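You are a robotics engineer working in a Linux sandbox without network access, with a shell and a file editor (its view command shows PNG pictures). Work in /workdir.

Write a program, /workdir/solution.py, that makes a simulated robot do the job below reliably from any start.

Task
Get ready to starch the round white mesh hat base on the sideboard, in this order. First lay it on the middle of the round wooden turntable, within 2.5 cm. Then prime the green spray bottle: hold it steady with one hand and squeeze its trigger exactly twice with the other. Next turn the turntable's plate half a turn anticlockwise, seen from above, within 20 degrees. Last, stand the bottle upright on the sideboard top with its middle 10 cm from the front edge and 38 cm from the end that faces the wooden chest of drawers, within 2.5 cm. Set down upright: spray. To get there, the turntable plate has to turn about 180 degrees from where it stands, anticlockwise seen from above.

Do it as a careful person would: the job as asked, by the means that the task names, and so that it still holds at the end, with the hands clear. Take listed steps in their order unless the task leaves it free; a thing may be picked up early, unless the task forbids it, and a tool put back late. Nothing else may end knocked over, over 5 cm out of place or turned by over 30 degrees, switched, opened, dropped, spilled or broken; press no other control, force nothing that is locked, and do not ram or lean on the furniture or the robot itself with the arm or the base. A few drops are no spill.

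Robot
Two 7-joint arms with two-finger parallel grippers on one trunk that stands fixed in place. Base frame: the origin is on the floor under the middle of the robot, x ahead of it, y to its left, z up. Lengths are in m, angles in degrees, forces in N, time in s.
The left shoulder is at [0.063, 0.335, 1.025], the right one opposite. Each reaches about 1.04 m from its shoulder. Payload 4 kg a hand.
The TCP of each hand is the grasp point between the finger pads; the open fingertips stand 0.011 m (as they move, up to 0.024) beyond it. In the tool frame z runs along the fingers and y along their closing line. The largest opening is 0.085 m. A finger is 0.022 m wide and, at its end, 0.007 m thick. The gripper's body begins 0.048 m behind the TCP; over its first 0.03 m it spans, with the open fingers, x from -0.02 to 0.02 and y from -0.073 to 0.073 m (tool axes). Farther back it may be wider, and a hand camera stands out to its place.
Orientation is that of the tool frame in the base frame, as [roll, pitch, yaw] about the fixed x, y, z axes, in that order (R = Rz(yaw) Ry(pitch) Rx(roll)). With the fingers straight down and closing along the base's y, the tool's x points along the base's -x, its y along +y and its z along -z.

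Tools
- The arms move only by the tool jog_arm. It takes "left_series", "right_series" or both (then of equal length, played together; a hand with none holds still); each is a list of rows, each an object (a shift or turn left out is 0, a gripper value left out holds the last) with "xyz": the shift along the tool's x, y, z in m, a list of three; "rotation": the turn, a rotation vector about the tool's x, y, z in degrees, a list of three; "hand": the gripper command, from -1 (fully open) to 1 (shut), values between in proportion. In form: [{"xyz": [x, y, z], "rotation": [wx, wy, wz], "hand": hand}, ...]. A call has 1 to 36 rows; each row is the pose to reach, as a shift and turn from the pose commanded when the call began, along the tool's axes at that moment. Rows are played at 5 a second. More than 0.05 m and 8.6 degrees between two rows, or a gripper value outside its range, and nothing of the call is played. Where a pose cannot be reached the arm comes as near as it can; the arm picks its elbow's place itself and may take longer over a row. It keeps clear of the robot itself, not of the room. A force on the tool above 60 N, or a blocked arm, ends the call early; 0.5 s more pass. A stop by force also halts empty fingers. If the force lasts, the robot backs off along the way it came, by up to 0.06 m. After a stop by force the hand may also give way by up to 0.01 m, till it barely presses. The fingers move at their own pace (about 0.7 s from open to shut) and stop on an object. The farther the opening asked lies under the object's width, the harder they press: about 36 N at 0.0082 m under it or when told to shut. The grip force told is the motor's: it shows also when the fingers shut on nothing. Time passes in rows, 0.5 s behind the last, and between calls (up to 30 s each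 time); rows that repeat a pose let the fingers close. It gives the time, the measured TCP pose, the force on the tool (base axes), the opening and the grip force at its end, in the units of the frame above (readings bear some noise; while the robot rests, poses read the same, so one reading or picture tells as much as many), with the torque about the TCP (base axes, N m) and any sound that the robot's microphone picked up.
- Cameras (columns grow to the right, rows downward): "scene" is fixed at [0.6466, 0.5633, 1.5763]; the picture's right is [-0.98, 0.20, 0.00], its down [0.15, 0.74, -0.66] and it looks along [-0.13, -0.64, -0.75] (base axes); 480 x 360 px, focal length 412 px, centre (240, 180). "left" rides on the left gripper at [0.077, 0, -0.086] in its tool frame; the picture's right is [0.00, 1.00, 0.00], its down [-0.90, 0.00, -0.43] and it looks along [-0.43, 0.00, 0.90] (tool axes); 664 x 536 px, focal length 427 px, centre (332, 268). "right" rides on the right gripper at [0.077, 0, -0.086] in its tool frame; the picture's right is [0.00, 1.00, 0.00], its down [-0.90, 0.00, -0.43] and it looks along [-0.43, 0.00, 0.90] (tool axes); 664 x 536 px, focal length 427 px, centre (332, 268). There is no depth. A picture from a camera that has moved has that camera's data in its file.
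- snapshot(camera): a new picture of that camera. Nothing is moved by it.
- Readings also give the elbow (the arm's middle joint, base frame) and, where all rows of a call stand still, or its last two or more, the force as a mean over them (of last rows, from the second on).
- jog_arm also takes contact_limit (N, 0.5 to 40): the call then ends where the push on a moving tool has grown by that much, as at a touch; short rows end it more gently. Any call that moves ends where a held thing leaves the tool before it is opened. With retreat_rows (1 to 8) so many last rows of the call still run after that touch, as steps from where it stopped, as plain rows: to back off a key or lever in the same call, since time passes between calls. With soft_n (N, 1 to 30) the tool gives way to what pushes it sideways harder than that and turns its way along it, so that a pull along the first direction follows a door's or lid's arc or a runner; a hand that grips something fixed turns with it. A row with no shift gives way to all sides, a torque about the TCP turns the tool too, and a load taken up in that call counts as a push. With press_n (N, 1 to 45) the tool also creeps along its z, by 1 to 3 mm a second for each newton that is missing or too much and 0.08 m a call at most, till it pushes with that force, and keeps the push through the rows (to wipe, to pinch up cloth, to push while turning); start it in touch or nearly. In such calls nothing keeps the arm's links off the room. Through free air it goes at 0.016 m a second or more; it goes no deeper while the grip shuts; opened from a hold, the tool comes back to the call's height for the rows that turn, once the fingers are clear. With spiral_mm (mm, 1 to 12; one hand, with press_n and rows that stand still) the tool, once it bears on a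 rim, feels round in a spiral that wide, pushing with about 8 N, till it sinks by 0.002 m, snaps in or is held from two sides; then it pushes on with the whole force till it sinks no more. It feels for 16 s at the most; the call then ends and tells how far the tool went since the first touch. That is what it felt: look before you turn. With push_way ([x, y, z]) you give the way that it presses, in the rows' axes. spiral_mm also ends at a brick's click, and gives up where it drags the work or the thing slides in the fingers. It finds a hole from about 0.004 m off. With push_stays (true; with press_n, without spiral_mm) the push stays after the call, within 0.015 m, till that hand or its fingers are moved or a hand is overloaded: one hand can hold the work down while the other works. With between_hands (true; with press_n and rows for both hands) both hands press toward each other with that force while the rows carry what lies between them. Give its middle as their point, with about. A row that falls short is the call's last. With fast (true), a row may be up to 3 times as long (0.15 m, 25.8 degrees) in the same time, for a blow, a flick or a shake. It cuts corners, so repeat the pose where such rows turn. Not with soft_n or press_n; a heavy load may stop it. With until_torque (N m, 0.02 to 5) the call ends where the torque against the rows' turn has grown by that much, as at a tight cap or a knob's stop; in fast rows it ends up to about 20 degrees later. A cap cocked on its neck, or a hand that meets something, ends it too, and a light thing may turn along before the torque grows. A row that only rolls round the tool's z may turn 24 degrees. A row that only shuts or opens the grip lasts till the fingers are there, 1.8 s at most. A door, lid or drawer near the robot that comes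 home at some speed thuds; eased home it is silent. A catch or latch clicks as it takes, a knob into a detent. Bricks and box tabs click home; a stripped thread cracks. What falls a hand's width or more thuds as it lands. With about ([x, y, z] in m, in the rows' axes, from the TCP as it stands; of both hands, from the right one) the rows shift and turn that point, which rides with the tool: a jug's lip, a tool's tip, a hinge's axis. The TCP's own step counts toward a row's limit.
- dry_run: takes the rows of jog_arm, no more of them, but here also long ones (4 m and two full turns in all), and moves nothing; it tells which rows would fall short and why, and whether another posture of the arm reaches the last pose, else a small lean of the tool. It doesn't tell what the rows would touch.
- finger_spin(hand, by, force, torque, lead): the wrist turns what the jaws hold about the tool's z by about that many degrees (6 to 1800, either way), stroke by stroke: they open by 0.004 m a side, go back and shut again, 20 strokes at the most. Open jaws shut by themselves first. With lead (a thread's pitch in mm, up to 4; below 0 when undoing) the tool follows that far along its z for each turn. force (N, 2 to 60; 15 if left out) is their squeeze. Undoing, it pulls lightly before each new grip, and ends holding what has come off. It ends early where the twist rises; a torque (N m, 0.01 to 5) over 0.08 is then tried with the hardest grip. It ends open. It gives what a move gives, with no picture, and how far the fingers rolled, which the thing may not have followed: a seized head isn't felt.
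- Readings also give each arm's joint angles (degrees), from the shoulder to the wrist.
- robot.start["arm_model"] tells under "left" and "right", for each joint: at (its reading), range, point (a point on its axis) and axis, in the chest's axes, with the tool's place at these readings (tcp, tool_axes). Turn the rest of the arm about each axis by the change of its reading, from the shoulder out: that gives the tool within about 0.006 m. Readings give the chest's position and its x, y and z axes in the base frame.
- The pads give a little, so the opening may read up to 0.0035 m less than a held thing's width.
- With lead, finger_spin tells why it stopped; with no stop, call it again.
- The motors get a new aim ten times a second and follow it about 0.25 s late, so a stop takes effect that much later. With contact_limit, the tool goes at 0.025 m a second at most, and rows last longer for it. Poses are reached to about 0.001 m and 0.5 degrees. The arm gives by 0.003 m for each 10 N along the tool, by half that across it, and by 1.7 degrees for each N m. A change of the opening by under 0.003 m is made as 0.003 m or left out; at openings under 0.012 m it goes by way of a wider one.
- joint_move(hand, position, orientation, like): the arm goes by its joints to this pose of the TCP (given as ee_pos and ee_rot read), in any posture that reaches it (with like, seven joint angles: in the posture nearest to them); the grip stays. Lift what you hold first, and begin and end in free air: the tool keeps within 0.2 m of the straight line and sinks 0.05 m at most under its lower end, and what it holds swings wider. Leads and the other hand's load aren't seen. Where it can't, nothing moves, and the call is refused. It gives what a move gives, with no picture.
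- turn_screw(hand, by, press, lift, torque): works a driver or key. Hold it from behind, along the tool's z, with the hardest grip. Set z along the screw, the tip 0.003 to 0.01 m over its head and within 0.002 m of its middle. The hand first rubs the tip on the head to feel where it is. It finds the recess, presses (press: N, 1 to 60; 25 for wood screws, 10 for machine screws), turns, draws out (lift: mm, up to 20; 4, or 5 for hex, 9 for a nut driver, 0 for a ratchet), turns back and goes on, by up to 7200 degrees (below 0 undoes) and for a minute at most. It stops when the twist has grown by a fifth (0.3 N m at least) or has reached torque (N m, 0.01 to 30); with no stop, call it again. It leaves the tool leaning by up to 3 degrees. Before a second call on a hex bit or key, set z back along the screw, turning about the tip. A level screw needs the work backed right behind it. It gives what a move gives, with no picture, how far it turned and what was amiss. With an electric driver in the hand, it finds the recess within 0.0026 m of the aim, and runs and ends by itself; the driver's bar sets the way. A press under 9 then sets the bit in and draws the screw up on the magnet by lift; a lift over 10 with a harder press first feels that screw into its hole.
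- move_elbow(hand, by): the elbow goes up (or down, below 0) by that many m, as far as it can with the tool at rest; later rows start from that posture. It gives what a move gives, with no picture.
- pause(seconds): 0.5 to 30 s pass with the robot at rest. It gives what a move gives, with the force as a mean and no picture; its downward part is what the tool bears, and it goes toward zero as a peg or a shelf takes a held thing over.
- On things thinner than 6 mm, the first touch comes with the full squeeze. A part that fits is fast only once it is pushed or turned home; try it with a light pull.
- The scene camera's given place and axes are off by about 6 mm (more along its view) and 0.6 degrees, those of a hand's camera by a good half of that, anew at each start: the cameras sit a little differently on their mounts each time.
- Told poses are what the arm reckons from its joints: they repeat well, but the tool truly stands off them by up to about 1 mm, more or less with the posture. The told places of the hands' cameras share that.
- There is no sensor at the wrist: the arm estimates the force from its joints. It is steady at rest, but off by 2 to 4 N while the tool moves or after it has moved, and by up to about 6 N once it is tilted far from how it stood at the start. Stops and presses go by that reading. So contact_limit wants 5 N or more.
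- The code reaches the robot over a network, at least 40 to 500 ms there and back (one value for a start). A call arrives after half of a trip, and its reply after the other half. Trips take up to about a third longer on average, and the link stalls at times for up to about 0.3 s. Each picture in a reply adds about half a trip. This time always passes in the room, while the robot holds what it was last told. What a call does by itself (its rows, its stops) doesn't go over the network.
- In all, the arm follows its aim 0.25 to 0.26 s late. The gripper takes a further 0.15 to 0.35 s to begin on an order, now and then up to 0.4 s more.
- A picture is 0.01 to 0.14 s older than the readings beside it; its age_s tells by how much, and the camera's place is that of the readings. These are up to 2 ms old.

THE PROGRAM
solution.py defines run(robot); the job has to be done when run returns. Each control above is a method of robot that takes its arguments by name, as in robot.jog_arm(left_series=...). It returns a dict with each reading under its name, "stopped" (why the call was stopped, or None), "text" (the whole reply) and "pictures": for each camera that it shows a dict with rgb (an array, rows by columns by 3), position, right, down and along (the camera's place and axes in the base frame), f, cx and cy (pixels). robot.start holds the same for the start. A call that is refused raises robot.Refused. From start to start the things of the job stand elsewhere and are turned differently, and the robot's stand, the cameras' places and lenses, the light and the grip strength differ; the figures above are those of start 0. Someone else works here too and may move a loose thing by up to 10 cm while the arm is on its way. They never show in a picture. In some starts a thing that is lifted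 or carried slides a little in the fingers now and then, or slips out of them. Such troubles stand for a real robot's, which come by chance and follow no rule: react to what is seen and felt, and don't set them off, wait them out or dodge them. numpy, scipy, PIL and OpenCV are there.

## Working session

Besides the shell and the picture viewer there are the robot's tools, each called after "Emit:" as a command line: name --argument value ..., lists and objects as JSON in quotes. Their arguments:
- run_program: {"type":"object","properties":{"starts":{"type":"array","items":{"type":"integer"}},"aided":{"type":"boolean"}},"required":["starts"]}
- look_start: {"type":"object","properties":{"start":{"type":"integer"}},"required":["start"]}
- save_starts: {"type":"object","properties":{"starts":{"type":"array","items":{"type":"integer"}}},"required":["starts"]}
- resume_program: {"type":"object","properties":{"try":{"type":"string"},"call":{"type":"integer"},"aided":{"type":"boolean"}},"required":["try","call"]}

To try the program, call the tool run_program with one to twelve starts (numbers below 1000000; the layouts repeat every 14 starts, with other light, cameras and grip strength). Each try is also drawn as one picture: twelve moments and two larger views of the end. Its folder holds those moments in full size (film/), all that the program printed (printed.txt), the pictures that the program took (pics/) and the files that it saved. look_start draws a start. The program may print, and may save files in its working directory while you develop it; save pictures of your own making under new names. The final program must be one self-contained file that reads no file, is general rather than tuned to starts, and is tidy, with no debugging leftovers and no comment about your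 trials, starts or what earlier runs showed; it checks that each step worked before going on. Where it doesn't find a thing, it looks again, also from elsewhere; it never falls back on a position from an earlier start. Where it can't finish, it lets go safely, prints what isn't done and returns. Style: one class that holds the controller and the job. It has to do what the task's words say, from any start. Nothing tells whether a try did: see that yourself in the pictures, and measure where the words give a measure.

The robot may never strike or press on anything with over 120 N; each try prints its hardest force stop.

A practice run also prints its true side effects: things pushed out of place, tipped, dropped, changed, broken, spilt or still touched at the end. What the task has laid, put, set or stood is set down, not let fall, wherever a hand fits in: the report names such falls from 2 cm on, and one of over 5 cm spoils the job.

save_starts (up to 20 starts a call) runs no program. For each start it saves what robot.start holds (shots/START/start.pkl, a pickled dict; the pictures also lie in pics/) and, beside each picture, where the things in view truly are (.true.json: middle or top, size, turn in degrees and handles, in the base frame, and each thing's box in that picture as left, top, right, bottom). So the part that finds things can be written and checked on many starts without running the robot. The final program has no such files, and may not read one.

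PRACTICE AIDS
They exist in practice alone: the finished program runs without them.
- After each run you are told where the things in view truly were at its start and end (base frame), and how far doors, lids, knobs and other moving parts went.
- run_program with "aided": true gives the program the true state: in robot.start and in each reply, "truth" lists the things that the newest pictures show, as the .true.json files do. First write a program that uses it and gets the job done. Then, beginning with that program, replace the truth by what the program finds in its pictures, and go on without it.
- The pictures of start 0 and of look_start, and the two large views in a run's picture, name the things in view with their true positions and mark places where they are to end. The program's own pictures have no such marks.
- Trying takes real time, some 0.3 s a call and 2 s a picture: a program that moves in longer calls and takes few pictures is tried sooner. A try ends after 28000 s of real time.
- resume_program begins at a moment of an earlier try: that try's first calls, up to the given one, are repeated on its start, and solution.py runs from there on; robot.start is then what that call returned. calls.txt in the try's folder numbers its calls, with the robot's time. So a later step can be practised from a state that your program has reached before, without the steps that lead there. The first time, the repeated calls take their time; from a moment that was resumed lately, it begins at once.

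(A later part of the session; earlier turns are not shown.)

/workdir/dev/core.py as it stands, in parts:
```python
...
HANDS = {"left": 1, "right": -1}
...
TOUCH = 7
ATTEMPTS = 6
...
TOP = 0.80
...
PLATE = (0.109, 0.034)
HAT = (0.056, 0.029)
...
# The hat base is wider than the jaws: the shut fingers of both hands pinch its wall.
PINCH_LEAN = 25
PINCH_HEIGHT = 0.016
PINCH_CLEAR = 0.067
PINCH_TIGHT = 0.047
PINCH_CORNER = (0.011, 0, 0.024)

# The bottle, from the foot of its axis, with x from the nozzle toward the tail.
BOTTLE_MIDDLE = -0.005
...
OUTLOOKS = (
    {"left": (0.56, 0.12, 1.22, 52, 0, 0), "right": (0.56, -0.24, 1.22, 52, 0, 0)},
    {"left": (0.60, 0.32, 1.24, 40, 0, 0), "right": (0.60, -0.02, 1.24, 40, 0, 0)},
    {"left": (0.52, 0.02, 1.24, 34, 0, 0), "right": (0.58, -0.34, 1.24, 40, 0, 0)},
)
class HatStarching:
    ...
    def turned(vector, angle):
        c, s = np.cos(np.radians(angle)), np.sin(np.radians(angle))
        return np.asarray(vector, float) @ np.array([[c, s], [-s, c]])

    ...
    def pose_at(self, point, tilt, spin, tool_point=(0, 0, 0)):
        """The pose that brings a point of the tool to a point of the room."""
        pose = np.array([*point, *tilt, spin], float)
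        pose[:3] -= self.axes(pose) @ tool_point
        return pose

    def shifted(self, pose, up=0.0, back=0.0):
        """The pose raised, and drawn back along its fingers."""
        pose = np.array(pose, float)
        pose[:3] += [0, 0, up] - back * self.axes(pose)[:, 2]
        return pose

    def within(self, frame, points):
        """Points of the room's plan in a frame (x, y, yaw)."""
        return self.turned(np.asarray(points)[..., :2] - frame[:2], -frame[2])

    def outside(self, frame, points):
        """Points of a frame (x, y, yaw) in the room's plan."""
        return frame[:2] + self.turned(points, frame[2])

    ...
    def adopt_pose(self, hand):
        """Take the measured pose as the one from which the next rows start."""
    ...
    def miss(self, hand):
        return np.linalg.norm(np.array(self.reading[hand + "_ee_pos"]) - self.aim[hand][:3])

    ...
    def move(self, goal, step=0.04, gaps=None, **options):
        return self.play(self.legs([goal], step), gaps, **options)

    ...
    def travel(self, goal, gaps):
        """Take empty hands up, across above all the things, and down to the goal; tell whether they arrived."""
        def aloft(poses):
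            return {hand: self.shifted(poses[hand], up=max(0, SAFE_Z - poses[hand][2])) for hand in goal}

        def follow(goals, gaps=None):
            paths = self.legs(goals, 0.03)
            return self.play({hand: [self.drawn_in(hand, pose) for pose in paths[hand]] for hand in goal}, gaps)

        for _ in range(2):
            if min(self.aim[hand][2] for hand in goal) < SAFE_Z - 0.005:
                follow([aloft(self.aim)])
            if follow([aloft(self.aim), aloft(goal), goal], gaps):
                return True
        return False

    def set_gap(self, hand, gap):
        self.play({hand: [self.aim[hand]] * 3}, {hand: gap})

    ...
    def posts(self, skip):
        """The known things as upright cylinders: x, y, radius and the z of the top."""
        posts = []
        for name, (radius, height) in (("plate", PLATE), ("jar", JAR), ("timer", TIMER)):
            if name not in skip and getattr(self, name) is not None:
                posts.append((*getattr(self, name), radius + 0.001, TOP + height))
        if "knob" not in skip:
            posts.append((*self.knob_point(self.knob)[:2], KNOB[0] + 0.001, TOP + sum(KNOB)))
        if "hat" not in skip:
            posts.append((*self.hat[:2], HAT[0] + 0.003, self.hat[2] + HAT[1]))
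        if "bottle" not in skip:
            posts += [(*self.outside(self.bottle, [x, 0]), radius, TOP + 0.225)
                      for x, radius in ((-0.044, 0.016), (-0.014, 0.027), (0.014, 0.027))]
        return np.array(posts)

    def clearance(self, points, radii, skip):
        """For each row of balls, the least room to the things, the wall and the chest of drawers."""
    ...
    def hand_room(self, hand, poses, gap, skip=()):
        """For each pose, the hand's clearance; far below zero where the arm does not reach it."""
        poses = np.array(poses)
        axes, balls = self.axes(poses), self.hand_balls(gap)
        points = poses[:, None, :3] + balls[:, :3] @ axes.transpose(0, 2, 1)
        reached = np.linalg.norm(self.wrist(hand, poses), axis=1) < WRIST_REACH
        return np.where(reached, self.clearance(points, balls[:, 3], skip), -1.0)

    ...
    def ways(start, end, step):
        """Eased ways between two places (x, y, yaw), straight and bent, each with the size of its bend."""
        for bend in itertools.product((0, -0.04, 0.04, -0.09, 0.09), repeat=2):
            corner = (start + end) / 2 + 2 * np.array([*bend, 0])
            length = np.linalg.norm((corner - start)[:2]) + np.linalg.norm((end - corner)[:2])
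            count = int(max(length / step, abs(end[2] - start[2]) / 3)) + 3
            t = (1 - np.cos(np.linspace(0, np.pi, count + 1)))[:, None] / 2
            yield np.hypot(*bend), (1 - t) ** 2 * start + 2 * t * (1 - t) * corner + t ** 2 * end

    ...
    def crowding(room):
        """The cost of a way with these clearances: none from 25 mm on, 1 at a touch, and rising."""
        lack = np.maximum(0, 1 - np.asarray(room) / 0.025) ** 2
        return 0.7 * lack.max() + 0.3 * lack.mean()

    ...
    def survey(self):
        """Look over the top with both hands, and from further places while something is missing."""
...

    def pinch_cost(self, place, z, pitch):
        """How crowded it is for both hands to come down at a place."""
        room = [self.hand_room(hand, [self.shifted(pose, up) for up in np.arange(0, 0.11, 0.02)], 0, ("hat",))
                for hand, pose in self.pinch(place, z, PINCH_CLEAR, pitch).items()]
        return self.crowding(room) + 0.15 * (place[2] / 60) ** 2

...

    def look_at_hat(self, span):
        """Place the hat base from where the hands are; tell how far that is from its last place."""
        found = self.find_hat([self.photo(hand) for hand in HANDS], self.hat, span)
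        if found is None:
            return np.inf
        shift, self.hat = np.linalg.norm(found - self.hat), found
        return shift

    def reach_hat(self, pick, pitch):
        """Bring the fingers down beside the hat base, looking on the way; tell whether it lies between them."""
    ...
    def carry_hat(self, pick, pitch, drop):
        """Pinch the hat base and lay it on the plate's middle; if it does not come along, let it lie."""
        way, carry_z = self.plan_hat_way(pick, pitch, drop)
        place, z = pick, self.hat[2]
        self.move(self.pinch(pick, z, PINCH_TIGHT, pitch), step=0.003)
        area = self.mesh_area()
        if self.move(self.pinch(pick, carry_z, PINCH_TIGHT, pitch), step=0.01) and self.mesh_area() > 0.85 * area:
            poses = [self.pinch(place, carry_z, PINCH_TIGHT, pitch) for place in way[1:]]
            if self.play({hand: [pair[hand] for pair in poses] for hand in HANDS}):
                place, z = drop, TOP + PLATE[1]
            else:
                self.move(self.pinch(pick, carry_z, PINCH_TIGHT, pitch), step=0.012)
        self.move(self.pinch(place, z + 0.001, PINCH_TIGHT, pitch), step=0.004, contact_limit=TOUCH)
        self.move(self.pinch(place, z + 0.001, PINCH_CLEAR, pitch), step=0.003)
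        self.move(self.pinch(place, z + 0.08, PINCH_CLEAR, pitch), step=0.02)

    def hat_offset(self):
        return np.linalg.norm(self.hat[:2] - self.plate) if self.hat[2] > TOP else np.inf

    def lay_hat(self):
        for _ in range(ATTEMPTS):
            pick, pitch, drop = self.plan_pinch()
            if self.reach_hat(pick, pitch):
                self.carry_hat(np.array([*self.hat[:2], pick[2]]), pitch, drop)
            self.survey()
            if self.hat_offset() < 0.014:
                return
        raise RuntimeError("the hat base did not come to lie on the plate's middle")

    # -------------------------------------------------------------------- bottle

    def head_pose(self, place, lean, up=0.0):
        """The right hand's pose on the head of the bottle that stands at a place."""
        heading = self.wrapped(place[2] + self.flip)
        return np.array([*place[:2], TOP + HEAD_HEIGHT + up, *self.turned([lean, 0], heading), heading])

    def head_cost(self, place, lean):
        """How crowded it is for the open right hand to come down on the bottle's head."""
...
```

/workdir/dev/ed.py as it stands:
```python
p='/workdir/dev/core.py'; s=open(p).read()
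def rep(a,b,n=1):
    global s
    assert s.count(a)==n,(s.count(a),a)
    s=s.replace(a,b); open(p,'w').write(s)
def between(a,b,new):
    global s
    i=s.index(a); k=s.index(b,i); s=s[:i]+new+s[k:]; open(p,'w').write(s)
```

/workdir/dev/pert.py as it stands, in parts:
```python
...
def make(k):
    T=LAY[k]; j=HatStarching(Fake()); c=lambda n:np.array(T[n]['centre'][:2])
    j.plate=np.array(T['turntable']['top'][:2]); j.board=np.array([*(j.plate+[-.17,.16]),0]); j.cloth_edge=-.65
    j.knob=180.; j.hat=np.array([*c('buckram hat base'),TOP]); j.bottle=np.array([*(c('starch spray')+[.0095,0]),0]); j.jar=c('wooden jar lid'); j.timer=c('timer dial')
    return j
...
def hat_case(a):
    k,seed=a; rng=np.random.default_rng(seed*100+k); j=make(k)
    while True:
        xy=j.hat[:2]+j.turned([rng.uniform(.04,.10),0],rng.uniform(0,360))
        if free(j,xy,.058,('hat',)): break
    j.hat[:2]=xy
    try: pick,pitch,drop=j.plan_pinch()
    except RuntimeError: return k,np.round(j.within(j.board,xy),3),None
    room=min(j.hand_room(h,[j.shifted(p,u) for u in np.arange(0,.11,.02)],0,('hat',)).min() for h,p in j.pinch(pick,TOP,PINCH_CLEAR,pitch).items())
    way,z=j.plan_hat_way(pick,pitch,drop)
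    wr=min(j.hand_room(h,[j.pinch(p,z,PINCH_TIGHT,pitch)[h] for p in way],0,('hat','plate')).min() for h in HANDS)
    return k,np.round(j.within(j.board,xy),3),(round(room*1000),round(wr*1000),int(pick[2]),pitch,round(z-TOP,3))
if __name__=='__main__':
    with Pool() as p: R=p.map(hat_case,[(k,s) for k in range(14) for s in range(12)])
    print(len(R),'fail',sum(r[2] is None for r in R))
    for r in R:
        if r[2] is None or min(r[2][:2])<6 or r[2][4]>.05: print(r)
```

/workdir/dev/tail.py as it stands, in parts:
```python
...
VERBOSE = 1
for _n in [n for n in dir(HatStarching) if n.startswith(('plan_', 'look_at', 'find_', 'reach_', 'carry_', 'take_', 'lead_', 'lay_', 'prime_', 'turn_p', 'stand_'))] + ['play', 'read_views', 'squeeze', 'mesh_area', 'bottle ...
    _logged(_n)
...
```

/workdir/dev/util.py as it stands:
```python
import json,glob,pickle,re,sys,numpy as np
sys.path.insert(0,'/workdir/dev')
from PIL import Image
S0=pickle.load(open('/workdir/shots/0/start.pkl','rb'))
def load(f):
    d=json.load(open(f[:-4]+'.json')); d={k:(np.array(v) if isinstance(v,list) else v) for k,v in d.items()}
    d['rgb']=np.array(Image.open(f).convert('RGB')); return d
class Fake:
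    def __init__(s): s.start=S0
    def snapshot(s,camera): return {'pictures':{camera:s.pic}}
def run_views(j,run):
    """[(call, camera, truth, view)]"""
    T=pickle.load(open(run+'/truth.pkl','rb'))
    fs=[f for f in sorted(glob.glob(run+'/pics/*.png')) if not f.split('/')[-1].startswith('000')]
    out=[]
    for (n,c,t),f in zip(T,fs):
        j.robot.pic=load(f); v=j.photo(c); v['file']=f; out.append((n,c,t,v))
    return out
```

Emit:
run_program --starts '[3]' --aided true

```text
start 3: the program ran to its end; ended at 69 s after 51 calls; force stops 0; side effects: jar was pushed out of place; picture: runs/017_start3/film.png
truly, at the start (base frame, m): buckram hat base middle [0.665, 0.013, 0.814], turned 87.0 degrees; turntable top [0.7, 0.19, 0.834], turned -90.0 degrees; starch spray middle [0.847, -0.167, 0.912], turned 0.0 degrees; spray starch bottle trigger middle [0.817, -0.167, 0.98], turned to -0.0 degrees (shut 0.0, open 20.0); turntable plate middle [0.699, 0.19, 0.827], turned to 0.0 degrees (shut 0.0, open 360.0); timer dial middle [0.62, -0.2, 0.848], turned to 0.0 degrees (shut 0.0, open 355.0); kitchen timer middle [0.62, -0.2, 0.817], turned -90.0 degrees
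truly, at the end (base frame, m): buckram hat base middle [0.581, 0.033, 0.814], turned 87.0 degrees; turntable top [0.7, 0.19, 0.834], turned -90.0 degrees; starch spray middle [0.847, -0.167, 0.912], turned 0.0 degrees; spray starch bottle trigger middle [0.817, -0.167, 0.98], turned to -0.0 degrees (shut 0.0, open 20.0); turntable plate middle [0.699, 0.19, 0.827], turned to 0.0 degrees (shut 0.0, open 360.0); sideboard top top [0.738, -0.35, 0.8], turned -90.0 degrees; timer dial middle [0.62, -0.2, 0.848], turned to 0.0 degrees (shut 0.0, open 355.0); kitchen timer middle [0.62, -0.2, 0.817], turned -90.0 degrees; wooden jar lid middle [0.848, -0.059, 0.967], turned -89.0 degrees; notions jar middle [0.848, -0.059, 0.882], turned -89.0 degrees
truly, parts that move: spray starch bottle trigger turns from 0 (shut) to 20 (open) degrees: -0 at the start, -0 to -0 on the way, -0 at the end; turntable plate turns from 0 (shut) to 360 (open) degrees: 0 at the start, 0 to 0 on the way, 0 at the end; timer dial turns from 0 (shut) to 355 (open) degrees: 0 at the start, 0 to 0 on the way, 0 at the end; top sideboard drawer slides from 0 (shut) to 308 (open) mm: 0 at the start, 0 to 0 on the way, 0 at the end; left sideboard door turns from 0 (shut) to 108 (open) degrees: 0 at the start, 0 to 0 on the way, 0 at the end
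hover [0.6657, 0.0141, 0.9059] [-1.0, -0.4, 3.3] None ([0.665, 0.013, 0.814], 87.0, 0, [0.12, 0.12, 0.029])
press 0.001 0.0 [0.6666, 0.0143, 0.8548] [-0.7, -0.9, 0.1] None ([0.665, 0.013, 0.814], 87.0, 0, [0.12, 0.12, 0.029])
dragged [0.6669, -0.0355, 0.8541] [-0.4, 0.3, 4.5] None ([0.666, -0.004, 0.814], 87.0, 0, [0.12, 0.12, 0.029])
lifted [0.6665, -0.0358, 0.8569] [-0.5, -1.0, 1.8] None ([0.666, -0.004, 0.814], 87.0, 0, [0.12, 0.12, 0.029])
hover [0.6665, -0.0357, 0.8566] [-0.4, -0.7, 1.6] None ([0.666, -0.004, 0.814], 87.0, 0, [0.12, 0.12, 0.029])
press 0.003 0.0 [0.6706, -0.0037, 0.8529] [-0.8, -1.0, 5.1] None ([0.666, -0.004, 0.813], 87.0, 0, [0.12, 0.12, 0.029])
dragged [0.67, 0.0471, 0.8523] [-1.8, 0.0, 1.0] None ([0.669, 0.021, 0.813], 87.0, 0, [0.12, 0.12, 0.029])
lifted [0.6704, 0.0463, 0.9352] [1.0, 0.7, 1.7] None ([0.669, 0.021, 0.814], 87.0, 0, [0.12, 0.12, 0.029])
hover [0.7017, 0.0004, 0.9058] [-1.0, 0.1, 2.8] None ([0.624, 0.024, 0.814], 87.0, 0, [0.12, 0.12, 0.029])
press 0.002 0.035 [0.7082, -0.0024, 0.874] [-1.1, 3.1, 18.8] None ([0.589, 0.027, 0.814], 87.0, 0, [0.12, 0.12, 0.029])
dragged [0.7506, -0.0352, 0.8729] [-1.1, 0.3, 2.8] stopped in row 10 (left hand): the arm was blocked (hand on something outside); the commanded pose is now the measured one ([0.589, 0.027, 0.814], 87.0, 0, [0.12, 0.12, 0.029])
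lifted [0.7412, -0.0295, 0.9352] [-0.9, 1.5, 0.7] None ([0.589, 0.027, 0.814], 87.0, 0, [0.12, 0.12, 0.029])
hover [0.5653, 0.0481, 0.9086] [-0.8, -0.5, 2.0] None ([0.589, 0.027, 0.814], 87.0, 0, [0.12, 0.12, 0.029])
press 0.004 0.035 [0.5639, 0.0484, 0.8549] [-0.1, 0.0, -0.6] None ([0.589, 0.027, 0.814], 87.0, 0, [0.12, 0.12, 0.029])
dragged [0.5235, 0.0785, 0.8558] [-1.0, 0.5, 1.9] None ([0.581, 0.033, 0.814], 87.0, 0, [0.12, 0.12, 0.029])
lifted [0.5256, 0.0786, 0.9394] [-1.8, 0.6, 1.2] None ([0.581, 0.033, 0.814], 87.0, 0, [0.12, 0.12, 0.029])
```

```bash
cd /workdir; python3 - <<'E'
import sys; sys.path.insert(0,'/workdir/dev')
from ed import *
between("    def pinch_cost(self","    def look_at_hat(self",'''    def best_pinch(self, middle, z, pitch):
        """How crowded it is for both hands to come down round a middle, and the place with the best turn."""
        def cost(place):
            room = [self.hand_room(hand, [self.shifted(pose, up) for up in np.arange(0, 0.11, 0.02)], 0, ("hat",))
                    for hand, pose in self.pinch(place, z, PINCH_CLEAR, pitch).items()]
            return self.crowding(room) + 0.15 * (place[2] / 60) ** 2

        place = min((np.array([*middle, turn]) for turn in range(-60, 61, 10)), key=cost)
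        return cost(place), place

    def plan_pinch(self):
        """How crowded the pinch is, its place, the hands' forward lean, and the place of the release."""
        plans = []
        for pitch in PINCH_PITCHES:
            (pick_cost, pick), (drop_cost, drop) = (self.best_pinch(self.hat[:2], self.hat[2], pitch),
                                                    self.best_pinch(self.plate, TOP + PLATE[1], pitch))
            plans.append((pick_cost + drop_cost + 0.01 * pitch, max(pick_cost, drop_cost), pick, pitch, drop))
        return min(plans, key=lambda plan: plan[0])[1:]

    def plan_hat_way(self, pick, pitch, drop):
        """The way to the plate and the height at which to go it: as low as the things allow."""
        rim = np.array([self.turned([0.052, 0], angle) for angle in range(0, 360, 20)])
        plans = []
        for (bend, way), z in itertools.product(self.ways(pick, drop, 0.012), (TOP + 0.046, TOP + 0.08)):
            poses = [self.pinch(place, z, PINCH_TIGHT, pitch) for place in way[::2]]
            room = [self.hand_room(hand, [pair[hand] for pair in poses], 0, ("hat", "plate")) for hand in HANDS]
            wall = np.insert(way[::2, None, :2] + rim, 2, z + 0.012, axis=2)
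            room.append(self.clearance(wall, 0.012, ("hat", "plate")))
            plans.append((self.crowding(room) + 2 * bend + 15 * (z - TOP), way, z))
        return min(plans, key=lambda plan: plan[0])[1:]

    def push_poses(self, shift, pitch, spin):
        """The right hand's poses from behind the hat base until its shut fingers have pushed it by the shift."""
        way = shift / np.linalg.norm(shift)
        touch = HAT[0] + 0.010 + 0.017 * max(0.0, -way[0]) * np.tan(np.radians(pitch))
        spots = np.linspace(self.hat[:2] - (touch + 0.010) * way, self.hat[:2] + shift - touch * way, 5)
        return [self.pose_at((*spot, TOP + 0.014), (pitch, 0), spin, (0, 0, 0.024)) for spot in spots]

    def plan_push(self):
        """How crowded it is to push the hat base aside and to pinch it there, and the poses of that push."""
        def cost(poses):
            ends = [self.shifted(pose, up) for pose in (poses[0], poses[-1]) for up in np.arange(0.02, 0.13, 0.02)]
            return self.crowding(self.hand_room("right", poses + ends, 0, ("hat",)))

        plans = [(np.inf, None)]
        for length, angle in itertools.product((0.03, 0.06), range(0, 360, 20)):
            shift = self.turned([length, 0], angle)
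            middles = np.linspace([*self.hat[:2], TOP], [*(self.hat[:2] + shift), TOP], 4)[1:, None]
            if self.within(self.board, middles[-1, 0])[0] < 0.055 or \\
                    self.clearance(middles, HAT[0], ("hat",)).min() < 0.004:
                continue
            poses = min((self.push_poses(shift, pitch, spin)
                         for pitch in (10, 22, 34) for spin in range(-90, 136, 45)), key=cost)
            pinch = min(self.best_pinch(self.hat[:2] + shift, TOP, pitch)[0] for pitch in PINCH_PITCHES)
            plans.append((cost(poses) + pinch + length, poses))
        return min(plans, key=lambda plan: plan[0])

    def push_hat(self, poses):
        if (self.travel({"left": OUTLOOKS[1]["left"], "right": self.shifted(poses[0], up=0.05)}, {"right": 0.0})
                and self.move({"right": poses[0]}, step=0.005, contact_limit=TOUCH)):
            self.move({"right": poses[-1]}, step=0.005, contact_limit=TOUCH)
            self.move({"right": self.aim["right"] + 0.15 * (poses[0] - self.aim["right"])})

''')
between("    def lay_hat(self","    # -------------------------------------------------------------------- bottle",'''    def lay_hat(self):
        for _ in range(ATTEMPTS):
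            cost, pick, pitch, drop = self.plan_pinch()
            push_cost, push = self.plan_push() if cost > 0.5 and self.hat[2] == TOP else (np.inf, None)
            if push_cost < min(cost - 0.1, 1.0):
                self.push_hat(push)
            elif cost > 1.2:
                raise RuntimeError("there is no room for both hands at the hat base")
            elif self.reach_hat(pick, pitch):
                self.carry_hat(np.array([*self.hat[:2], pick[2]]), pitch, drop)
            self.survey()
            if self.hat_offset() < 0.014:
                return
        raise RuntimeError("the hat base did not come to lie on the plate's middle")

''')
rep("PINCH_LEAN = 25\n","PINCH_LEAN = 25\nPINCH_PITCHES = (12, 23, 34)\n")
rep('''            if follow([aloft(self.aim), aloft(goal), goal], gaps):
                return True
''','''            if follow([aloft(self.aim), aloft(goal), goal], gaps):
                for hand in goal:
                    if self.miss(hand) > 0.0025:
                        self.adopt_pose(hand)
                return True
''')
E
cat > /tmp/e.py <<'E'
s=open('/workdir/dev/pert.py').read()
i=s.index("    try: pick"); k=s.index("    room=min")
s=s[:i]+'''    pushes=[]
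    for _ in range(4):
        cost,pick,pitch,drop=j.plan_pinch(); t=time.time()
        pc,push=j.plan_push() if cost>.5 else (np.inf,None)
        if pc<min(cost-.1,1.0):
            d=(push[-1]-push[0])[:2]; d*=1-.01/np.linalg.norm(d); j.hat[:2]+=d
            pushes.append((round(float(cost),2),round(float(pc),2),np.round(d,3).tolist(),push[0][3:].tolist(),round(1000*j.hand_room('right',push,0,('hat',)).min()),'%.1fs'%(time.time()-t)))
        elif cost>1.2: return k,np.round(j.within(j.board,xy),3),None,pc
        else: break
'''+s[k:]
s=s.replace("round(z-TOP,3))","round(z-TOP,3)),pushes").replace("or r[2][4]>.05:","or r[2][4]>.05 or r[3]:").replace("range(12)","range(25)")
open('/workdir/dev/pert.py','w').write(s)
E
python3 /tmp/e.py; time python3 dev/pert.py
```

```text
350 fail 0
(1, array([ 0.122, -0.463]), (21, 51, 40, 12, 0.08), [])
(1, array([ 0.104, -0.447]), (21, 43, -20, 12, 0.046), [(0.5, 0.06, [-0.046, 0.039], [10.0, 0.0, 45.0], 32, '1.5s')])
(2, array([ 0.175, -0.359]), (24, 28, 30, 12, 0.046), [(0.5, 0.08, [-0.023, -0.019], [34.0, 0.0, 135.0], 22, '1.1s')])
(2, array([ 0.156, -0.334]), (26, 21, 40, 12, 0.046), [(0.5, 0.09, [-0.028, -0.01], [34.0, 0.0, 135.0], 25, '1.0s')])
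(4, array([ 0.157, -0.337]), (15, 24, 30, 12, 0.046), [(0.5, 0.08, [-0.028, -0.01], [34.0, 0.0, -45.0], 27, '1.2s')])
(6, array([ 0.119, -0.329]), (23, 28, 10, 12, 0.046), [(0.74, 0.06, [-0.06, 0.0], [22.0, 0.0, -90.0], 45, '1.1s')])
(6, array([ 0.153, -0.367]), (19, 35, -20, 12, 0.046), [(0.85, 0.08, [-0.056, -0.021], [22.0, 0.0, -90.0], 30, '1.6s')])
(6, array([ 0.119, -0.363]), (19, 30, -10, 12, 0.046), [(0.55, 0.06, [-0.023, -0.019], [10.0, 0.0, -90.0], 31, '1.7s')])
(7, array([ 0.212, -0.484]), (17, 10, 10, 34, 0.046), [(0.5, 0.12, [0.005, -0.03], [34.0, 0.0, -90.0], 26, '1.0s'), (0.5, 0.13, [-0.005, 0.03], [34.0, 0.0, -45.0], 16, '0.8s'), (0.5, 0.12, [0.005, -0.03], [34.0, 0.0, -90.0], 26, '1.0s'), (0.5, 0.13, [-0.005, 0.03], [34.0, 0.0, -45.0], 16, '0.9s')])
(7, array([ 0.215, -0.482]), (17, 10, 10, 34, 0.046), [(0.5, 0.12, [0.005, -0.03], [34.0, 0.0, -45.0], 24, '0.7s'), (0.5, 0.15, [-0.005, 0.03], [34.0, 0.0, -45.0], 17, '0.7s'), (0.5, 0.12, [0.005, -0.03], [34.0, 0.0, -45.0], 24, '0.7s'), (0.5, 0.15, [-0.005, 0.03], [34.0, 0.0, -45.0], 17, '0.7s')])
(7, array([ 0.18 , -0.522]), (25, 29, 10, 12, 0.08), [])
(7, array([ 0.232, -0.483]), (4, -1, 10, 34, 0.046), [])
(8, array([ 0.124, -0.415]), (12, 35, -20, 12, 0.046), [(0.5, 0.05, [-0.023, 0.019], [22.0, 0.0, -90.0], 37, '1.5s')])
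(8, array([ 0.151, -0.44 ]), (26, 20, 20, 23, 0.046), [(0.5, 0.08, [0.03, -0.052], [10.0, 0.0, -90.0], 28, '1.0s')])
(8, array([ 0.132, -0.413]), (12, 33, -20, 12, 0.046), [(0.5, 0.09, [-0.023, 0.019], [22.0, 0.0, -90.0], 31, '1.2s')])
(8, array([ 0.153, -0.438]), (22, 16, 20, 23, 0.046), [(0.5, 0.08, [0.03, -0.052], [22.0, 0.0, -90.0], 42, '1.0s')])
(8, array([ 0.084, -0.456]), (22, 33, -40, 23, 0.08), [])
(8, array([ 0.106, -0.456]), (29, 26, -40, 23, 0.046), [(0.5, 0.07, [-0.028, 0.01], [10.0, 0.0, -90.0], 32, '1.0s')])
(8, array([ 0.049, -0.464]), (36, 43, -30, 12, 0.08), [])
(8, array([ 0.136, -0.44 ]), (26, 25, -30, 23, 0.046), [(0.52, 0.08, [-0.046, 0.039], [10.0, 0.0, -90.0], 32, '1.4s')])
(8, array([ 0.142, -0.455]), (27, 24, 10, 23, 0.08), [(0.5, 0.06, [0.03, -0.052], [10.0, 0.0, -90.0], 43, '1.0s')])
(8, array([ 0.117, -0.435]), (30, 33, -30, 12, 0.046), [(0.5, 0.06, [-0.046, 0.039], [10.0, 0.0, -90.0], 30, '1.3s')])
(9, array([ 0.194, -0.336]), (23, 31, 30, 12, 0.046), [(1.23, 0.19, [-0.046, -0.039], [34.0, 0.0, 135.0], 17, '0.6s')])
(9, array([ 0.187, -0.344]), (17, 25, 30, 23, 0.046), [(0.69, 0.18, [-0.023, -0.019], [34.0, 0.0, 135.0], 17, '0.7s')])
(11, array([ 0.171, -0.341]), (12, 27, 30, 12, 0.046), [(0.66, 0.1, [-0.028, -0.01], [22.0, 0.0, -90.0], 35, '1.1s')])
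(12, array([ 0.239, -0.356]), (24, 36, 10, 12, 0.046), [(0.67, 0.06, [-0.03, -0.052], [34.0, 0.0, -45.0], 28, '1.1s')])
(12, array([ 0.235, -0.353]), (28, 41, 10, 12, 0.046), [(0.95, 0.06, [-0.03, -0.052], [34.0, 0.0, -45.0], 25, '1.1s')])
(12, array([ 0.263, -0.312]), (-6, 31, -10, 23, 0.046), [])
(12, array([ 0.238, -0.331]), (15, 26, 30, 23, 0.046), [(0.99, 0.16, [-0.046, -0.039], [34.0, 0.0, 135.0], 27, '0.7s')])
(12, array([ 0.215, -0.367]), (19, 43, 10, 12, 0.046), [(0.5, 0.05, [-0.015, -0.026], [34.0, 0.0, -45.0], 25, '1.3s')])
(13, array([ 0.105, -0.371]), (22, 8, -20, 12, 0.046), [(0.64, 0.03, [-0.028, -0.01], [22.0, 0.0, 45.0], 28, '1.3s')])
(13, array([ 0.089, -0.32 ]), (16, 5, -20, 12, 0.046), [(1.37, 0.06, [-0.028, 0.01], [22.0, 0.0, 45.0], 37, '0.9s'), (0.5, 0.04, [0.005, -0.03], [34.0, 0.0, -45.0], 26, '0.5s'), (0.5, 0.05, [0.005, -0.03], [10.0, 0.0, -90.0], 34, '0.8s')])
(13, array([ 0.041, -0.432]), (27, -1, -20, 12, 0.046), [])
(13, array([ 0.1  , -0.336]), (26, -1, -30, 12, 0.046), [(1.69, 0.12, [-0.03, 0.0], [22.0, 0.0, 45.0], 42, '1.0s'), (0.5, 0.08, [0.01, -0.059], [10.0, 0.0, -90.0], 29, '0.9s')])
(13, array([ 0.153, -0.334]), (15, 8, -20, 12, 0.046), [(1.92, 0.88, [-0.056, -0.021], [34.0, 0.0, -45.0], 22, '0.8s'), (0.94, 0.04, [-0.028, -0.01], [22.0, 0.0, 0.0], 31, '1.1s')])
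(13, array([ 0.154, -0.341]), (23, 9, -20, 12, 0.046), [(1.92, 0.72, [-0.056, -0.021], [34.0, 0.0, 90.0], 19, '1.2s'), (0.62, 0.03, [-0.023, -0.019], [22.0, 0.0, 90.0], 27, '0.9s')])
(13, array([ 0.088, -0.391]), (21, 4, -30, 12, 0.046), [])
(13, array([ 0.119, -0.327]), (15, 13, 0, 23, 0.046), [(2.0, 0.1, [-0.06, 0.0], [22.0, 0.0, 45.0], 32, '0.9s')])
(13, array([ 0.138, -0.335]), (20, 10, 0, 34, 0.046), [(1.93, 0.37, [-0.06, 0.0], [34.0, 0.0, 45.0], 25, '1.0s'), (0.5, 0.1, [-0.015, 0.026], [34.0, 0.0, -90.0], 22, '0.9s'), (0.5, 0.07, [0.005, -0.03], [34.0, 0.0, -45.0], 24, '0.5s'), (0.5, 0.08, [0.005, -0.03], [10.0, 0.0, -90.0], 32, '0.8s')])
(13, array([ 0.123, -0.352]), (20, 7, -20, 12, 0.046), [(1.67, 0.06, [-0.056, -0.021], [22.0, 0.0, 45.0], 30, '1.1s')])
(13, array([ 0.113, -0.363]), (23, 10, -10, 12, 0.046), [(1.03, 0.06, [-0.056, -0.021], [22.0, 0.0, 45.0], 29, '1.5s')])
(13, array([ 0.091, -0.318]), (26, 0, -30, 12, 0.046), [(1.21, 0.08, [-0.028, 0.01], [22.0, 0.0, 0.0], 26, '0.9s'), (0.5, 0.09, [0.005, -0.03], [34.0, 0.0, -45.0], 23, '0.5s'), (0.5, 0.08, [0.01, -0.059], [10.0, 0.0, -90.0], 31, '0.9s')])
(13, array([ 0.094, -0.319]), (11, 15, 0, 12, 0.046), [(1.41, 0.12, [-0.028, 0.01], [22.0, 0.0, 45.0], 37, '0.9s'), (0.5, 0.12, [0.005, -0.03], [34.0, 0.0, -45.0], 22, '0.5s'), (0.5, 0.07, [-0.015, 0.026], [34.0, 0.0, -90.0], 20, '0.9s')])
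(13, array([ 0.078, -0.314]), (13, 0, -20, 12, 0.046), [(0.53, 0.32, [0.01, -0.059], [34.0, 0.0, -45.0], 15, '0.6s')])
(13, array([ 0.094, -0.316]), (14, 9, 10, 23, 0.046), [(1.14, 0.15, [-0.028, 0.01], [22.0, 0.0, 0.0], 27, '0.9s')])
(13, array([ 0.154, -0.346]), (22, 14, -20, 12, 0.046), [(1.61, 0.56, [-0.056, -0.021], [34.0, 0.0, 90.0], 18, '1.0s'), (0.71, 0.03, [-0.028, -0.01], [22.0, 0.0, 0.0], 29, '0.9s')])
(13, array([ 0.103, -0.376]), (8, 1, -20, 23, 0.046), [])
real	1m21.833s
user	2m13.405s
sys	0m0.242s
```

```bash
cd /workdir; python3 - <<'E'
import sys; sys.path.insert(0,'/workdir/dev')
from ed import *
rep('''        def cost(place):
            room = [self.hand_room(hand, [self.shifted(pose, up) for up in np.arange(0, 0.11, 0.02)], 0, ("hat",))
''','''        skip = ("hat", "plate") if z > TOP else ("hat",)

        def cost(place):
            room = [self.hand_room(hand, [self.shifted(pose, up) for up in np.arange(0, 0.11, 0.02)], 0, skip)
''')
E
cat > /tmp/a.py <<'E'
import sys; sys.path.insert(0,'/workdir/dev')
from pert import *
for k,xy in [(13,None),(13,(.041,-.432)),(13,(.088,-.391)),(13,(.078,-.33)),(7,(.232,-.483))]:
    j=make(k)
    if xy: j.hat[:2]=j.outside(j.board,xy)
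    c,pick,pitch,drop=j.plan_pinch(); way,z=j.plan_hat_way(pick,pitch,drop)
    print(k,xy,round(c,2),pick,pitch,drop,z)
    print(np.round(way[::2],3).tolist())
    for h in HANDS: print(h,np.round(1000*j.hand_room(h,[j.pinch(p,z,PINCH_TIGHT,pitch)[h] for p in way[::2]],0,('hat','plate'))))
for k in range(14):
    j=make(k); c,pick,pitch,drop=j.plan_pinch(); way,z=j.plan_hat_way(pick,pitch,drop)
    print(k,round(c,2),pick[2],pitch,drop[2],z,[round(1000*j.hand_room(h,[j.pinch(p,z,PINCH_TIGHT,pitch)[h] for p in way],0,('hat','plate')).min()) for h in HANDS])
E
python3 /tmp/a.py
```

```text
13 None 0.0 [ 0.643 -0.056  0.   ] 34 [ 0.75  0.14 10.  ] 0.8460000000000001
[[0.643, -0.056, 0.0], [0.645, -0.053, 0.049], [0.652, -0.045, 0.194], [0.663, -0.033, 0.432], [0.676, -0.016, 0.76], [0.693, 0.004, 1.17], [0.71, 0.026, 1.654], [0.728, 0.049, 2.204], [0.746, 0.072, 2.808], [0.761, 0.093, 3.455], [0.774, 0.112, 4.132], [0.785, 0.128, 4.826], [0.791, 0.141, 5.523], [0.794, 0.15, 6.21], [0.794, 0.156, 6.873], [0.791, 0.159, 7.5], [0.785, 0.158, 8.078], [0.778, 0.156, 8.597], [0.771, 0.152, 9.045], [0.764, 0.148, 9.415], [0.757, 0.145, 9.698], [0.753, 0.142, 9.891], [0.75, 0.14, 9.988]]
left [79. 76. 69. 60. 50. 37. 19. 11. 11. 22. 39. 54. 44. 38. 34. 34. 36. 40.
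 45. 50. 52. 49. 48.]
right [25. 23. 19. 16. 21. 23. 18. 26. 40. 54. 58. 56. 57. 60. 64. 67. 70. 73.
 73. 74. 76. 77. 78.]
13 (0.041, -0.432) 0.03 [  0.621  -0.132 -20.   ] 12 [0.75 0.14 0.  ] 0.8460000000000001
[[0.621, -0.132, -20.0], [0.623, -0.129, -19.749], [0.627, -0.119, -19.01], [0.635, -0.102, -17.818], [0.645, -0.081, -16.235], [0.658, -0.055, -14.339], [0.671, -0.026, -12.225], [0.685, 0.004, -10.0], [0.7, 0.034, -7.775], [0.713, 0.063, -5.661], [0.726, 0.089, -3.765], [0.736, 0.11, -2.182], [0.744, 0.127, -0.99], [0.748, 0.137, -0.251], [0.75, 0.14, 0.0]]
left [74. 76. 80. 88. 80. 67. 61. 40. 25. 26. 39. 55. 54. 46. 43.]
right [49. 49. 50. 39. 18.  0.  6. 22. 24. 39. 55. 67. 69. 69. 70.]
13 (0.088, -0.391) 0.05 [  0.668  -0.091 -30.   ] 12 [0.75 0.14 0.  ] 0.8460000000000001
[[0.668, -0.091, -30.0], [0.669, -0.084, -29.489], [0.673, -0.066, -27.99], [0.68, -0.037, -25.607], [0.688, -0.003, -22.5], [0.698, 0.032, -18.882], [0.709, 0.064, -15.0], [0.72, 0.092, -11.118], [0.73, 0.112, -7.5], [0.738, 0.126, -4.393], [0.745, 0.135, -2.01], [0.749, 0.139, -0.511], [0.75, 0.14, 0.0]]
left [82. 82. 84. 63. 44. 34. 33. 45. 58. 52. 46. 44. 43.]
right [21. 17.  7.  7. 29. 49. 60. 73. 81. 78. 73. 71. 70.]
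13 (0.078, -0.33) 0.44 [ 0.658 -0.03   0.   ] 34 [ 0.75  0.14 10.  ] 0.8460000000000001
[[0.658, -0.03, 0.0], [0.66, -0.027, 0.049], [0.667, -0.02, 0.194], [0.677, -0.008, 0.432], [0.69, 0.008, 0.76], [0.706, 0.027, 1.17], [0.723, 0.048, 1.654], [0.74, 0.069, 2.204], [0.757, 0.09, 2.808], [0.771, 0.11, 3.455], [0.783, 0.128, 4.132], [0.792, 0.142, 4.826], [0.798, 0.153, 5.523], [0.8, 0.16, 6.21], [0.799, 0.164, 6.873], [0.794, 0.165, 7.5], [0.788, 0.163, 8.078], [0.781, 0.16, 8.597], [0.772, 0.155, 9.045], [0.764, 0.15, 9.415], [0.758, 0.145, 9.698], [0.753, 0.142, 9.891], [0.75, 0.14, 9.988]]
left [61. 59. 54. 49. 33. 17. 11. 10. 19. 37. 52. 41. 33. 28. 27. 28. 32. 37.
 43. 49. 53. 50. 48.]
right [22. 22. 23. 28. 28. 23. 28. 41. 55. 61. 57. 57. 60. 63. 67. 69. 71. 71.
 72. 73. 75. 77. 78.]
7 (0.232, -0.483) 0.72 [ 0.762 -0.133 10.   ] 34 [ 0.7   0.19 10.  ] 0.8460000000000001
[[0.762, -0.133, 10.0], [0.76, -0.132, 10.0], [0.754, -0.13, 10.0], [0.744, -0.126, 10.0], [0.732, -0.12, 10.0], [0.718, -0.112, 10.0], [0.702, -0.102, 10.0], [0.686, -0.089, 10.0], [0.672, -0.075, 10.0], [0.659, -0.058, 10.0], [0.649, -0.038, 10.0], [0.642, -0.017, 10.0], [0.639, 0.006, 10.0], [0.639, 0.03, 10.0], [0.642, 0.055, 10.0], [0.648, 0.079, 10.0], [0.656, 0.103, 10.0], [0.665, 0.125, 10.0], [0.675, 0.145, 10.0], [0.684, 0.162, 10.0], [0.691, 0.176, 10.0], [0.697, 0.185, 10.0], [0.7, 0.189, 10.0]]
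left [  2.   4.  10.  19.  32.  46.  60.  75.  90. 103.  91.  78.  67.  58.
  45.  22.   4.   2.   9.  24.  36.  43.  47.]
right [-1.  1.  6. 15. 20. 15. 15. 13. 14. 21. 36. 47. 51. 61. 75. 83. 79. 77.
 78. 81. 84. 82. 79.]
0 0.0 0.0 23 10.0 0.8460000000000001 [21, 34]
1 0.04 -30.0 12 10.0 0.8460000000000001 [44, 41]
2 0.04 -30.0 12 10.0 0.8460000000000001 [31, 57]
3 0.12 40.0 34 10.0 0.8460000000000001 [9, 20]
4 0.03 20.0 12 0.0 0.8460000000000001 [25, 75]
5 0.01 10.0 12 10.0 0.8460000000000001 [26, 73]
6 0.05 10.0 12 10.0 0.8460000000000001 [32, 44]
7 0.11 30.0 12 0.0 0.8460000000000001 [21, 29]
8 0.04 -30.0 12 0.0 0.8460000000000001 [31, 46]
9 0.07 40.0 23 10.0 0.8460000000000001 [19, 37]
10 0.14 40.0 23 10.0 0.8460000000000001 [21, 21]
11 0.05 30.0 12 10.0 0.8460000000000001 [19, 48]
12 0.77 40.0 34 10.0 0.8460000000000001 [18, 28]
13 0.0 0.0 34 10.0 0.8460000000000001 [10, 16]
```

```bash
cd /workdir; grep -h plan_pinch runs/016_*/log.txt; python3 - <<'E'
import sys; sys.path.insert(0,'/workdir/dev')
from ed import *
rep("for up in np.arange(0, 0.11, 0.02)], 0, skip)","for up in np.arange(0, 0.09, 0.02)], 0, skip)")
rep("pick_cost + drop_cost + 0.01 * pitch","pick_cost + drop_cost + (pitch / 45) ** 2")
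rep("itertools.product((0, -0.04, 0.04, -0.09, 0.09), repeat=2)","itertools.product((0, -0.025, 0.025, -0.05, 0.05, -0.09, 0.09), repeat=2)")
rep("(TOP + 0.046, TOP + 0.08)):","TOP + np.array(HAT_LIFTS)):")
rep("+ 15 * (z - TOP), way, z))","+ 12 * (z - TOP), way, z))")
rep("PINCH_CORNER = (0.011, 0, 0.024)\n","PINCH_CORNER = (0.011, 0, 0.024)\nHAT_LIFTS = (0.046, 0.066, 0.080)\n")
rep("self.move(self.pinch(place, z + 0.08, PINCH_CLEAR, pitch), step=0.02)","self.move(self.pinch(place, z + 0.06, PINCH_CLEAR, pitch), step=0.02)")
E
python3 /tmp/a.py | grep -v "^\[\["; sed -i 's/or r\[2\]\[4\]>.05 or r\[3\]/or len(r[3])>1/; s/min(r\[2\]\[:2\])<6/min(r[2][:2])<8/' dev/pert.py; sed -i "s/print(len(R),'fail',sum(r\[2\] is None for r in R))/print(len(R),'fail',sum(r[2] is None for r in R),'pushed',sum(bool(r[3]) for r in R),'high',sum(r[2][4]>.05 for r in R if r[2]),'p34',sum(r[2][3]>30 for r in R if r[2]))/" dev/pert.py; time python3 dev/pert.py
```

```text
[7 10s] plan_pinch -> ([0.585, -0.139, -30.0] 12 [0.693, 0.143, 0.0]) 
[8 18s] plan_pinch -> ([0.649, 0.048, 40.0] 23 [0.645, 0.239, 0.0]) 
[7 10s] plan_pinch -> ([0.644, -0.05, 30.0] 12 [0.696, 0.139, 0.0]) 
[8 17s] plan_pinch -> ([0.719, -0.038, 40.0] 34 [0.703, 0.141, 0.0]) 
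[8 18s] plan_pinch -> ([0.642, -0.057, -20.0] 12 [0.748, 0.141, 0.0]) 
[24 47s] plan_pinch -> ([0.71, -0.067, -30.0] 23 [0.748, 0.141, 0.0]) 
[8 13s] plan_pinch -> ([0.571, -0.044, -30.0] 12 [0.649, 0.19, 0.0]) 
[7 11s] plan_pinch -> ([0.581, -0.036, 10.0] 12 [0.695, 0.143, 0.0]) 
[7 10s] plan_pinch -> ([0.648, -0.111, -30.0] 12 [0.752, 0.141, 0.0]) 
[8 17s] plan_pinch -> ([0.672, -0.007, 30.0] 12 [0.697, 0.188, 0.0]) 
13 None 0.2 [  0.643  -0.056 -20.   ] 12 [0.75 0.14 0.  ] 0.8460000000000001
left [69. 67. 64. 48. 33. 32. 44. 59. 57. 49. 45. 43.]
right [24. 20. 15. 24. 34. 40. 55. 66. 67. 68. 69. 70.]
13 (0.041, -0.432) 0.03 [  0.621  -0.132 -20.   ] 12 [0.75 0.14 0.  ] 0.8460000000000001
left [74. 76. 80. 88. 80. 67. 61. 40. 25. 26. 39. 55. 54. 46. 43.]
right [49. 49. 50. 39. 18.  0.  6. 22. 24. 39. 55. 67. 69. 69. 70.]
13 (0.088, -0.391) 0.05 [  0.668  -0.091 -30.   ] 12 [0.75 0.14 0.  ] 0.8460000000000001
left [82. 83. 88. 78. 61. 46. 27. 21. 31. 49. 55. 46. 43.]
right [21. 19. 14.  9. 13. 28. 46. 50. 61. 71. 74. 70. 70.]
13 (0.078, -0.33) 0.45 [ 0.658 -0.03   0.   ] 34 [ 0.75  0.14 10.  ] 0.8460000000000001
left [61. 58. 51. 37. 18. 10. 12. 22. 35. 44. 48.]
right [22. 21. 23. 20. 14. 27. 44. 57. 67. 75. 78.]
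7 (0.232, -0.483) 0.72 [ 0.762 -0.133 10.   ] 34 [ 0.7   0.19 10.  ] 0.8460000000000001
left [ 2.  4.  9. 17. 29. 39. 51. 62. 75. 76. 58. 45. 40. 16.  8. 16. 29. 40.
 47.]
right [-1.  1.  5. 13. 21. 16. 15. 15. 19. 35. 50. 59. 53. 52. 58. 66. 76. 82.
 79.]
0 0.13 0.0 12 -10.0 0.8460000000000001 [26, 48]
1 0.04 -30.0 12 10.0 0.8460000000000001 [40, 43]
2 0.04 -30.0 12 10.0 0.8460000000000001 [44, 49]
3 0.34 30.0 23 10.0 0.8460000000000001 [14, 13]
4 0.02 20.0 12 10.0 0.8460000000000001 [24, 75]
5 0.01 10.0 12 10.0 0.8460000000000001 [19, 73]
6 0.05 10.0 12 10.0 0.8460000000000001 [23, 48]
7 0.11 30.0 12 10.0 0.8460000000000001 [21, 16]
8 0.04 -30.0 12 0.0 0.8460000000000001 [43, 28]
9 0.18 30.0 12 10.0 0.8460000000000001 [25, 25]
10 0.14 40.0 23 10.0 0.8460000000000001 [21, 21]
11 0.05 30.0 12 10.0 0.8460000000000001 [19, 48]
12 0.78 40.0 34 10.0 0.8460000000000001 [23, 20]
13 0.2 -20.0 12 0.0 0.8460000000000001 [31, 15]
350 fail 0 pushed 27 high 9 p34 9
(1, array([ 0.139, -0.401]), (-1000, 42, -30, 12, np.float64(0.046)), [])
(1, array([ 0.105, -0.432]), (-1000, 26, -50, 23, np.float64(0.046)), [])
(1, array([ 0.104, -0.447]), (-1000, 12, 60, 23, np.float64(0.046)), [])
(2, array([ 0.175, -0.359]), (7, 21, 30, 12, np.float64(0.046)), [])
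(5, array([ 0.13, -0.34]), (-1000, 19, 40, 12, np.float64(0.046)), [])
(6, array([ 0.086, -0.425]), (-1000, 45, -40, 12, np.float64(0.046)), [])
(6, array([ 0.092, -0.421]), (-1000, 36, -40, 12, np.float64(0.046)), [])
(7, array([ 0.215, -0.482]), (20, 6, 10, 34, np.float64(0.046)), [])
(7, array([ 0.232, -0.483]), (4, -1, 10, 34, np.float64(0.046)), [])
(8, array([ 0.151, -0.44 ]), (19, 5, 40, 34, np.float64(0.046)), [])
(8, array([ 0.153, -0.438]), (7, 9, 30, 23, np.float64(0.046)), [])
(8, array([ 0.145, -0.408]), (8, 6, -30, 23, np.float64(0.046)), [])
(8, array([ 0.136, -0.44 ]), (-1000, 11, 40, 23, np.float64(0.046)), [])
(9, array([ 0.187, -0.344]), (-1000, 15, 30, 12, np.float64(0.046)), [(0.7, 0.18, [-0.023, -0.019], [34.0, 0.0, 135.0], 17, '0.7s')])
(11, array([ 0.136, -0.391]), (-1000, 22, 40, 12, np.float64(0.046)), [])
(12, array([ 0.213, -0.377]), (7, 42, 10, 12, np.float64(0.046)), [])
(12, array([ 0.263, -0.312]), (-1000, 47, -20, 23, np.float64(0.046)), [])
(12, array([ 0.209, -0.377]), (-1000, 32, 20, 12, np.float64(0.046)), [])
(12, array([ 0.127, -0.334]), (-1000, 19, 40, 12, np.float64(0.046)), [])
(13, array([ 0.089, -0.32 ]), (12, 6, 10, 23, np.float64(0.046)), [(1.38, 0.06, [-0.028, 0.01], [22.0, 0.0, 45.0], 37, '0.9s')])
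(13, array([ 0.041, -0.432]), (27, -1, -20, 12, np.float64(0.046)), [])
(13, array([ 0.153, -0.334]), (15, 8, -20, 12, np.float64(0.046)), [(1.94, 0.88, [-0.056, -0.021], [34.0, 0.0, -45.0], 22, '0.8s'), (0.95, 0.04, [-0.028, -0.01], [22.0, 0.0, 0.0], 31, '1.3s')])
(13, array([ 0.154, -0.341]), (23, 14, -20, 12, np.float64(0.046)), [(1.94, 0.73, [-0.056, -0.021], [34.0, 0.0, 90.0], 19, '1.0s'), (0.67, 0.03, [-0.023, -0.019], [22.0, 0.0, 90.0], 27, '1.0s')])
(13, array([ 0.123, -0.352]), (20, 7, -20, 12, np.float64(0.046)), [(1.22, 0.06, [-0.056, -0.021], [22.0, 0.0, 45.0], 30, '1.2s')])
(13, array([ 0.113, -0.363]), (23, 2, -10, 12, np.float64(0.046)), [(1.04, 0.06, [-0.056, -0.021], [22.0, 0.0, 45.0], 29, '1.0s')])
(13, array([ 0.091, -0.318]), (13, 6, 10, 23, np.float64(0.046)), [(1.4, 0.08, [-0.028, 0.01], [22.0, 0.0, 0.0], 26, '0.8s')])
(13, array([ 0.064, -0.404]), (31, 7, -30, 12, np.float64(0.046)), [])
(13, array([ 0.078, -0.314]), (13, 0, -20, 12, np.float64(0.046)), [(0.76, 0.32, [0.01, -0.059], [34.0, 0.0, -45.0], 15, '0.6s')])
(13, array([ 0.094, -0.316]), (14, 7, 10, 23, np.float64(0.046)), [(1.46, 0.15, [-0.028, 0.01], [22.0, 0.0, 0.0], 27, '0.8s')])
(13, array([ 0.154, -0.346]), (22, 9, -20, 12, np.float64(0.046)), [(1.63, 0.57, [-0.056, -0.021], [34.0, 0.0, 90.0], 18, '0.8s'), (0.59, 0.03, [-0.028, -0.01], [22.0, 0.0, 0.0], 29, '0.9s')])
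(13, array([ 0.041, -0.411]), (30, 7, -20, 12, np.float64(0.046)), [])
(13, array([ 0.103, -0.376]), (8, 1, -20, 23, np.float64(0.046)), [])
real	1m40.334s
user	2m58.487s
sys	0m0.156s
```

```bash
cd /workdir; python3 - <<'E'
import sys; sys.path.insert(0,'/workdir/dev')
from ed import *
rep("((-0.044, 0.016), (-0.014, 0.027), (0.014, 0.027))","((-0.044, 0.021), (-0.014, 0.030), (0.014, 0.030))")
E
sed -i "s/'go_home'\]/'go_home', 'push_hat', 'settle']/" dev/tail.py; cat dev/core.py dev/tail.py > solution.py; python3 /tmp/a.py | tail -14
```

```text
0 0.13 0.0 12 -10.0 0.8460000000000001 [26, 48]
1 0.04 -30.0 12 10.0 0.8460000000000001 [40, 43]
2 0.04 -30.0 12 10.0 0.8460000000000001 [44, 49]
3 0.34 30.0 23 10.0 0.8460000000000001 [14, 13]
4 0.02 20.0 12 10.0 0.8460000000000001 [24, 75]
5 0.01 10.0 12 10.0 0.8460000000000001 [19, 73]
6 0.05 10.0 12 10.0 0.8460000000000001 [23, 43]
7 0.11 30.0 12 10.0 0.8460000000000001 [21, 16]
8 0.04 -30.0 12 0.0 0.8460000000000001 [43, 28]
9 0.18 30.0 12 10.0 0.8460000000000001 [25, 25]
10 0.14 40.0 23 10.0 0.8460000000000001 [21, 21]
11 0.05 30.0 12 10.0 0.8460000000000001 [19, 48]
12 0.78 40.0 34 10.0 0.8460000000000001 [23, 20]
13 0.2 -20.0 12 0.0 0.8460000000000001 [22, 12]
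```

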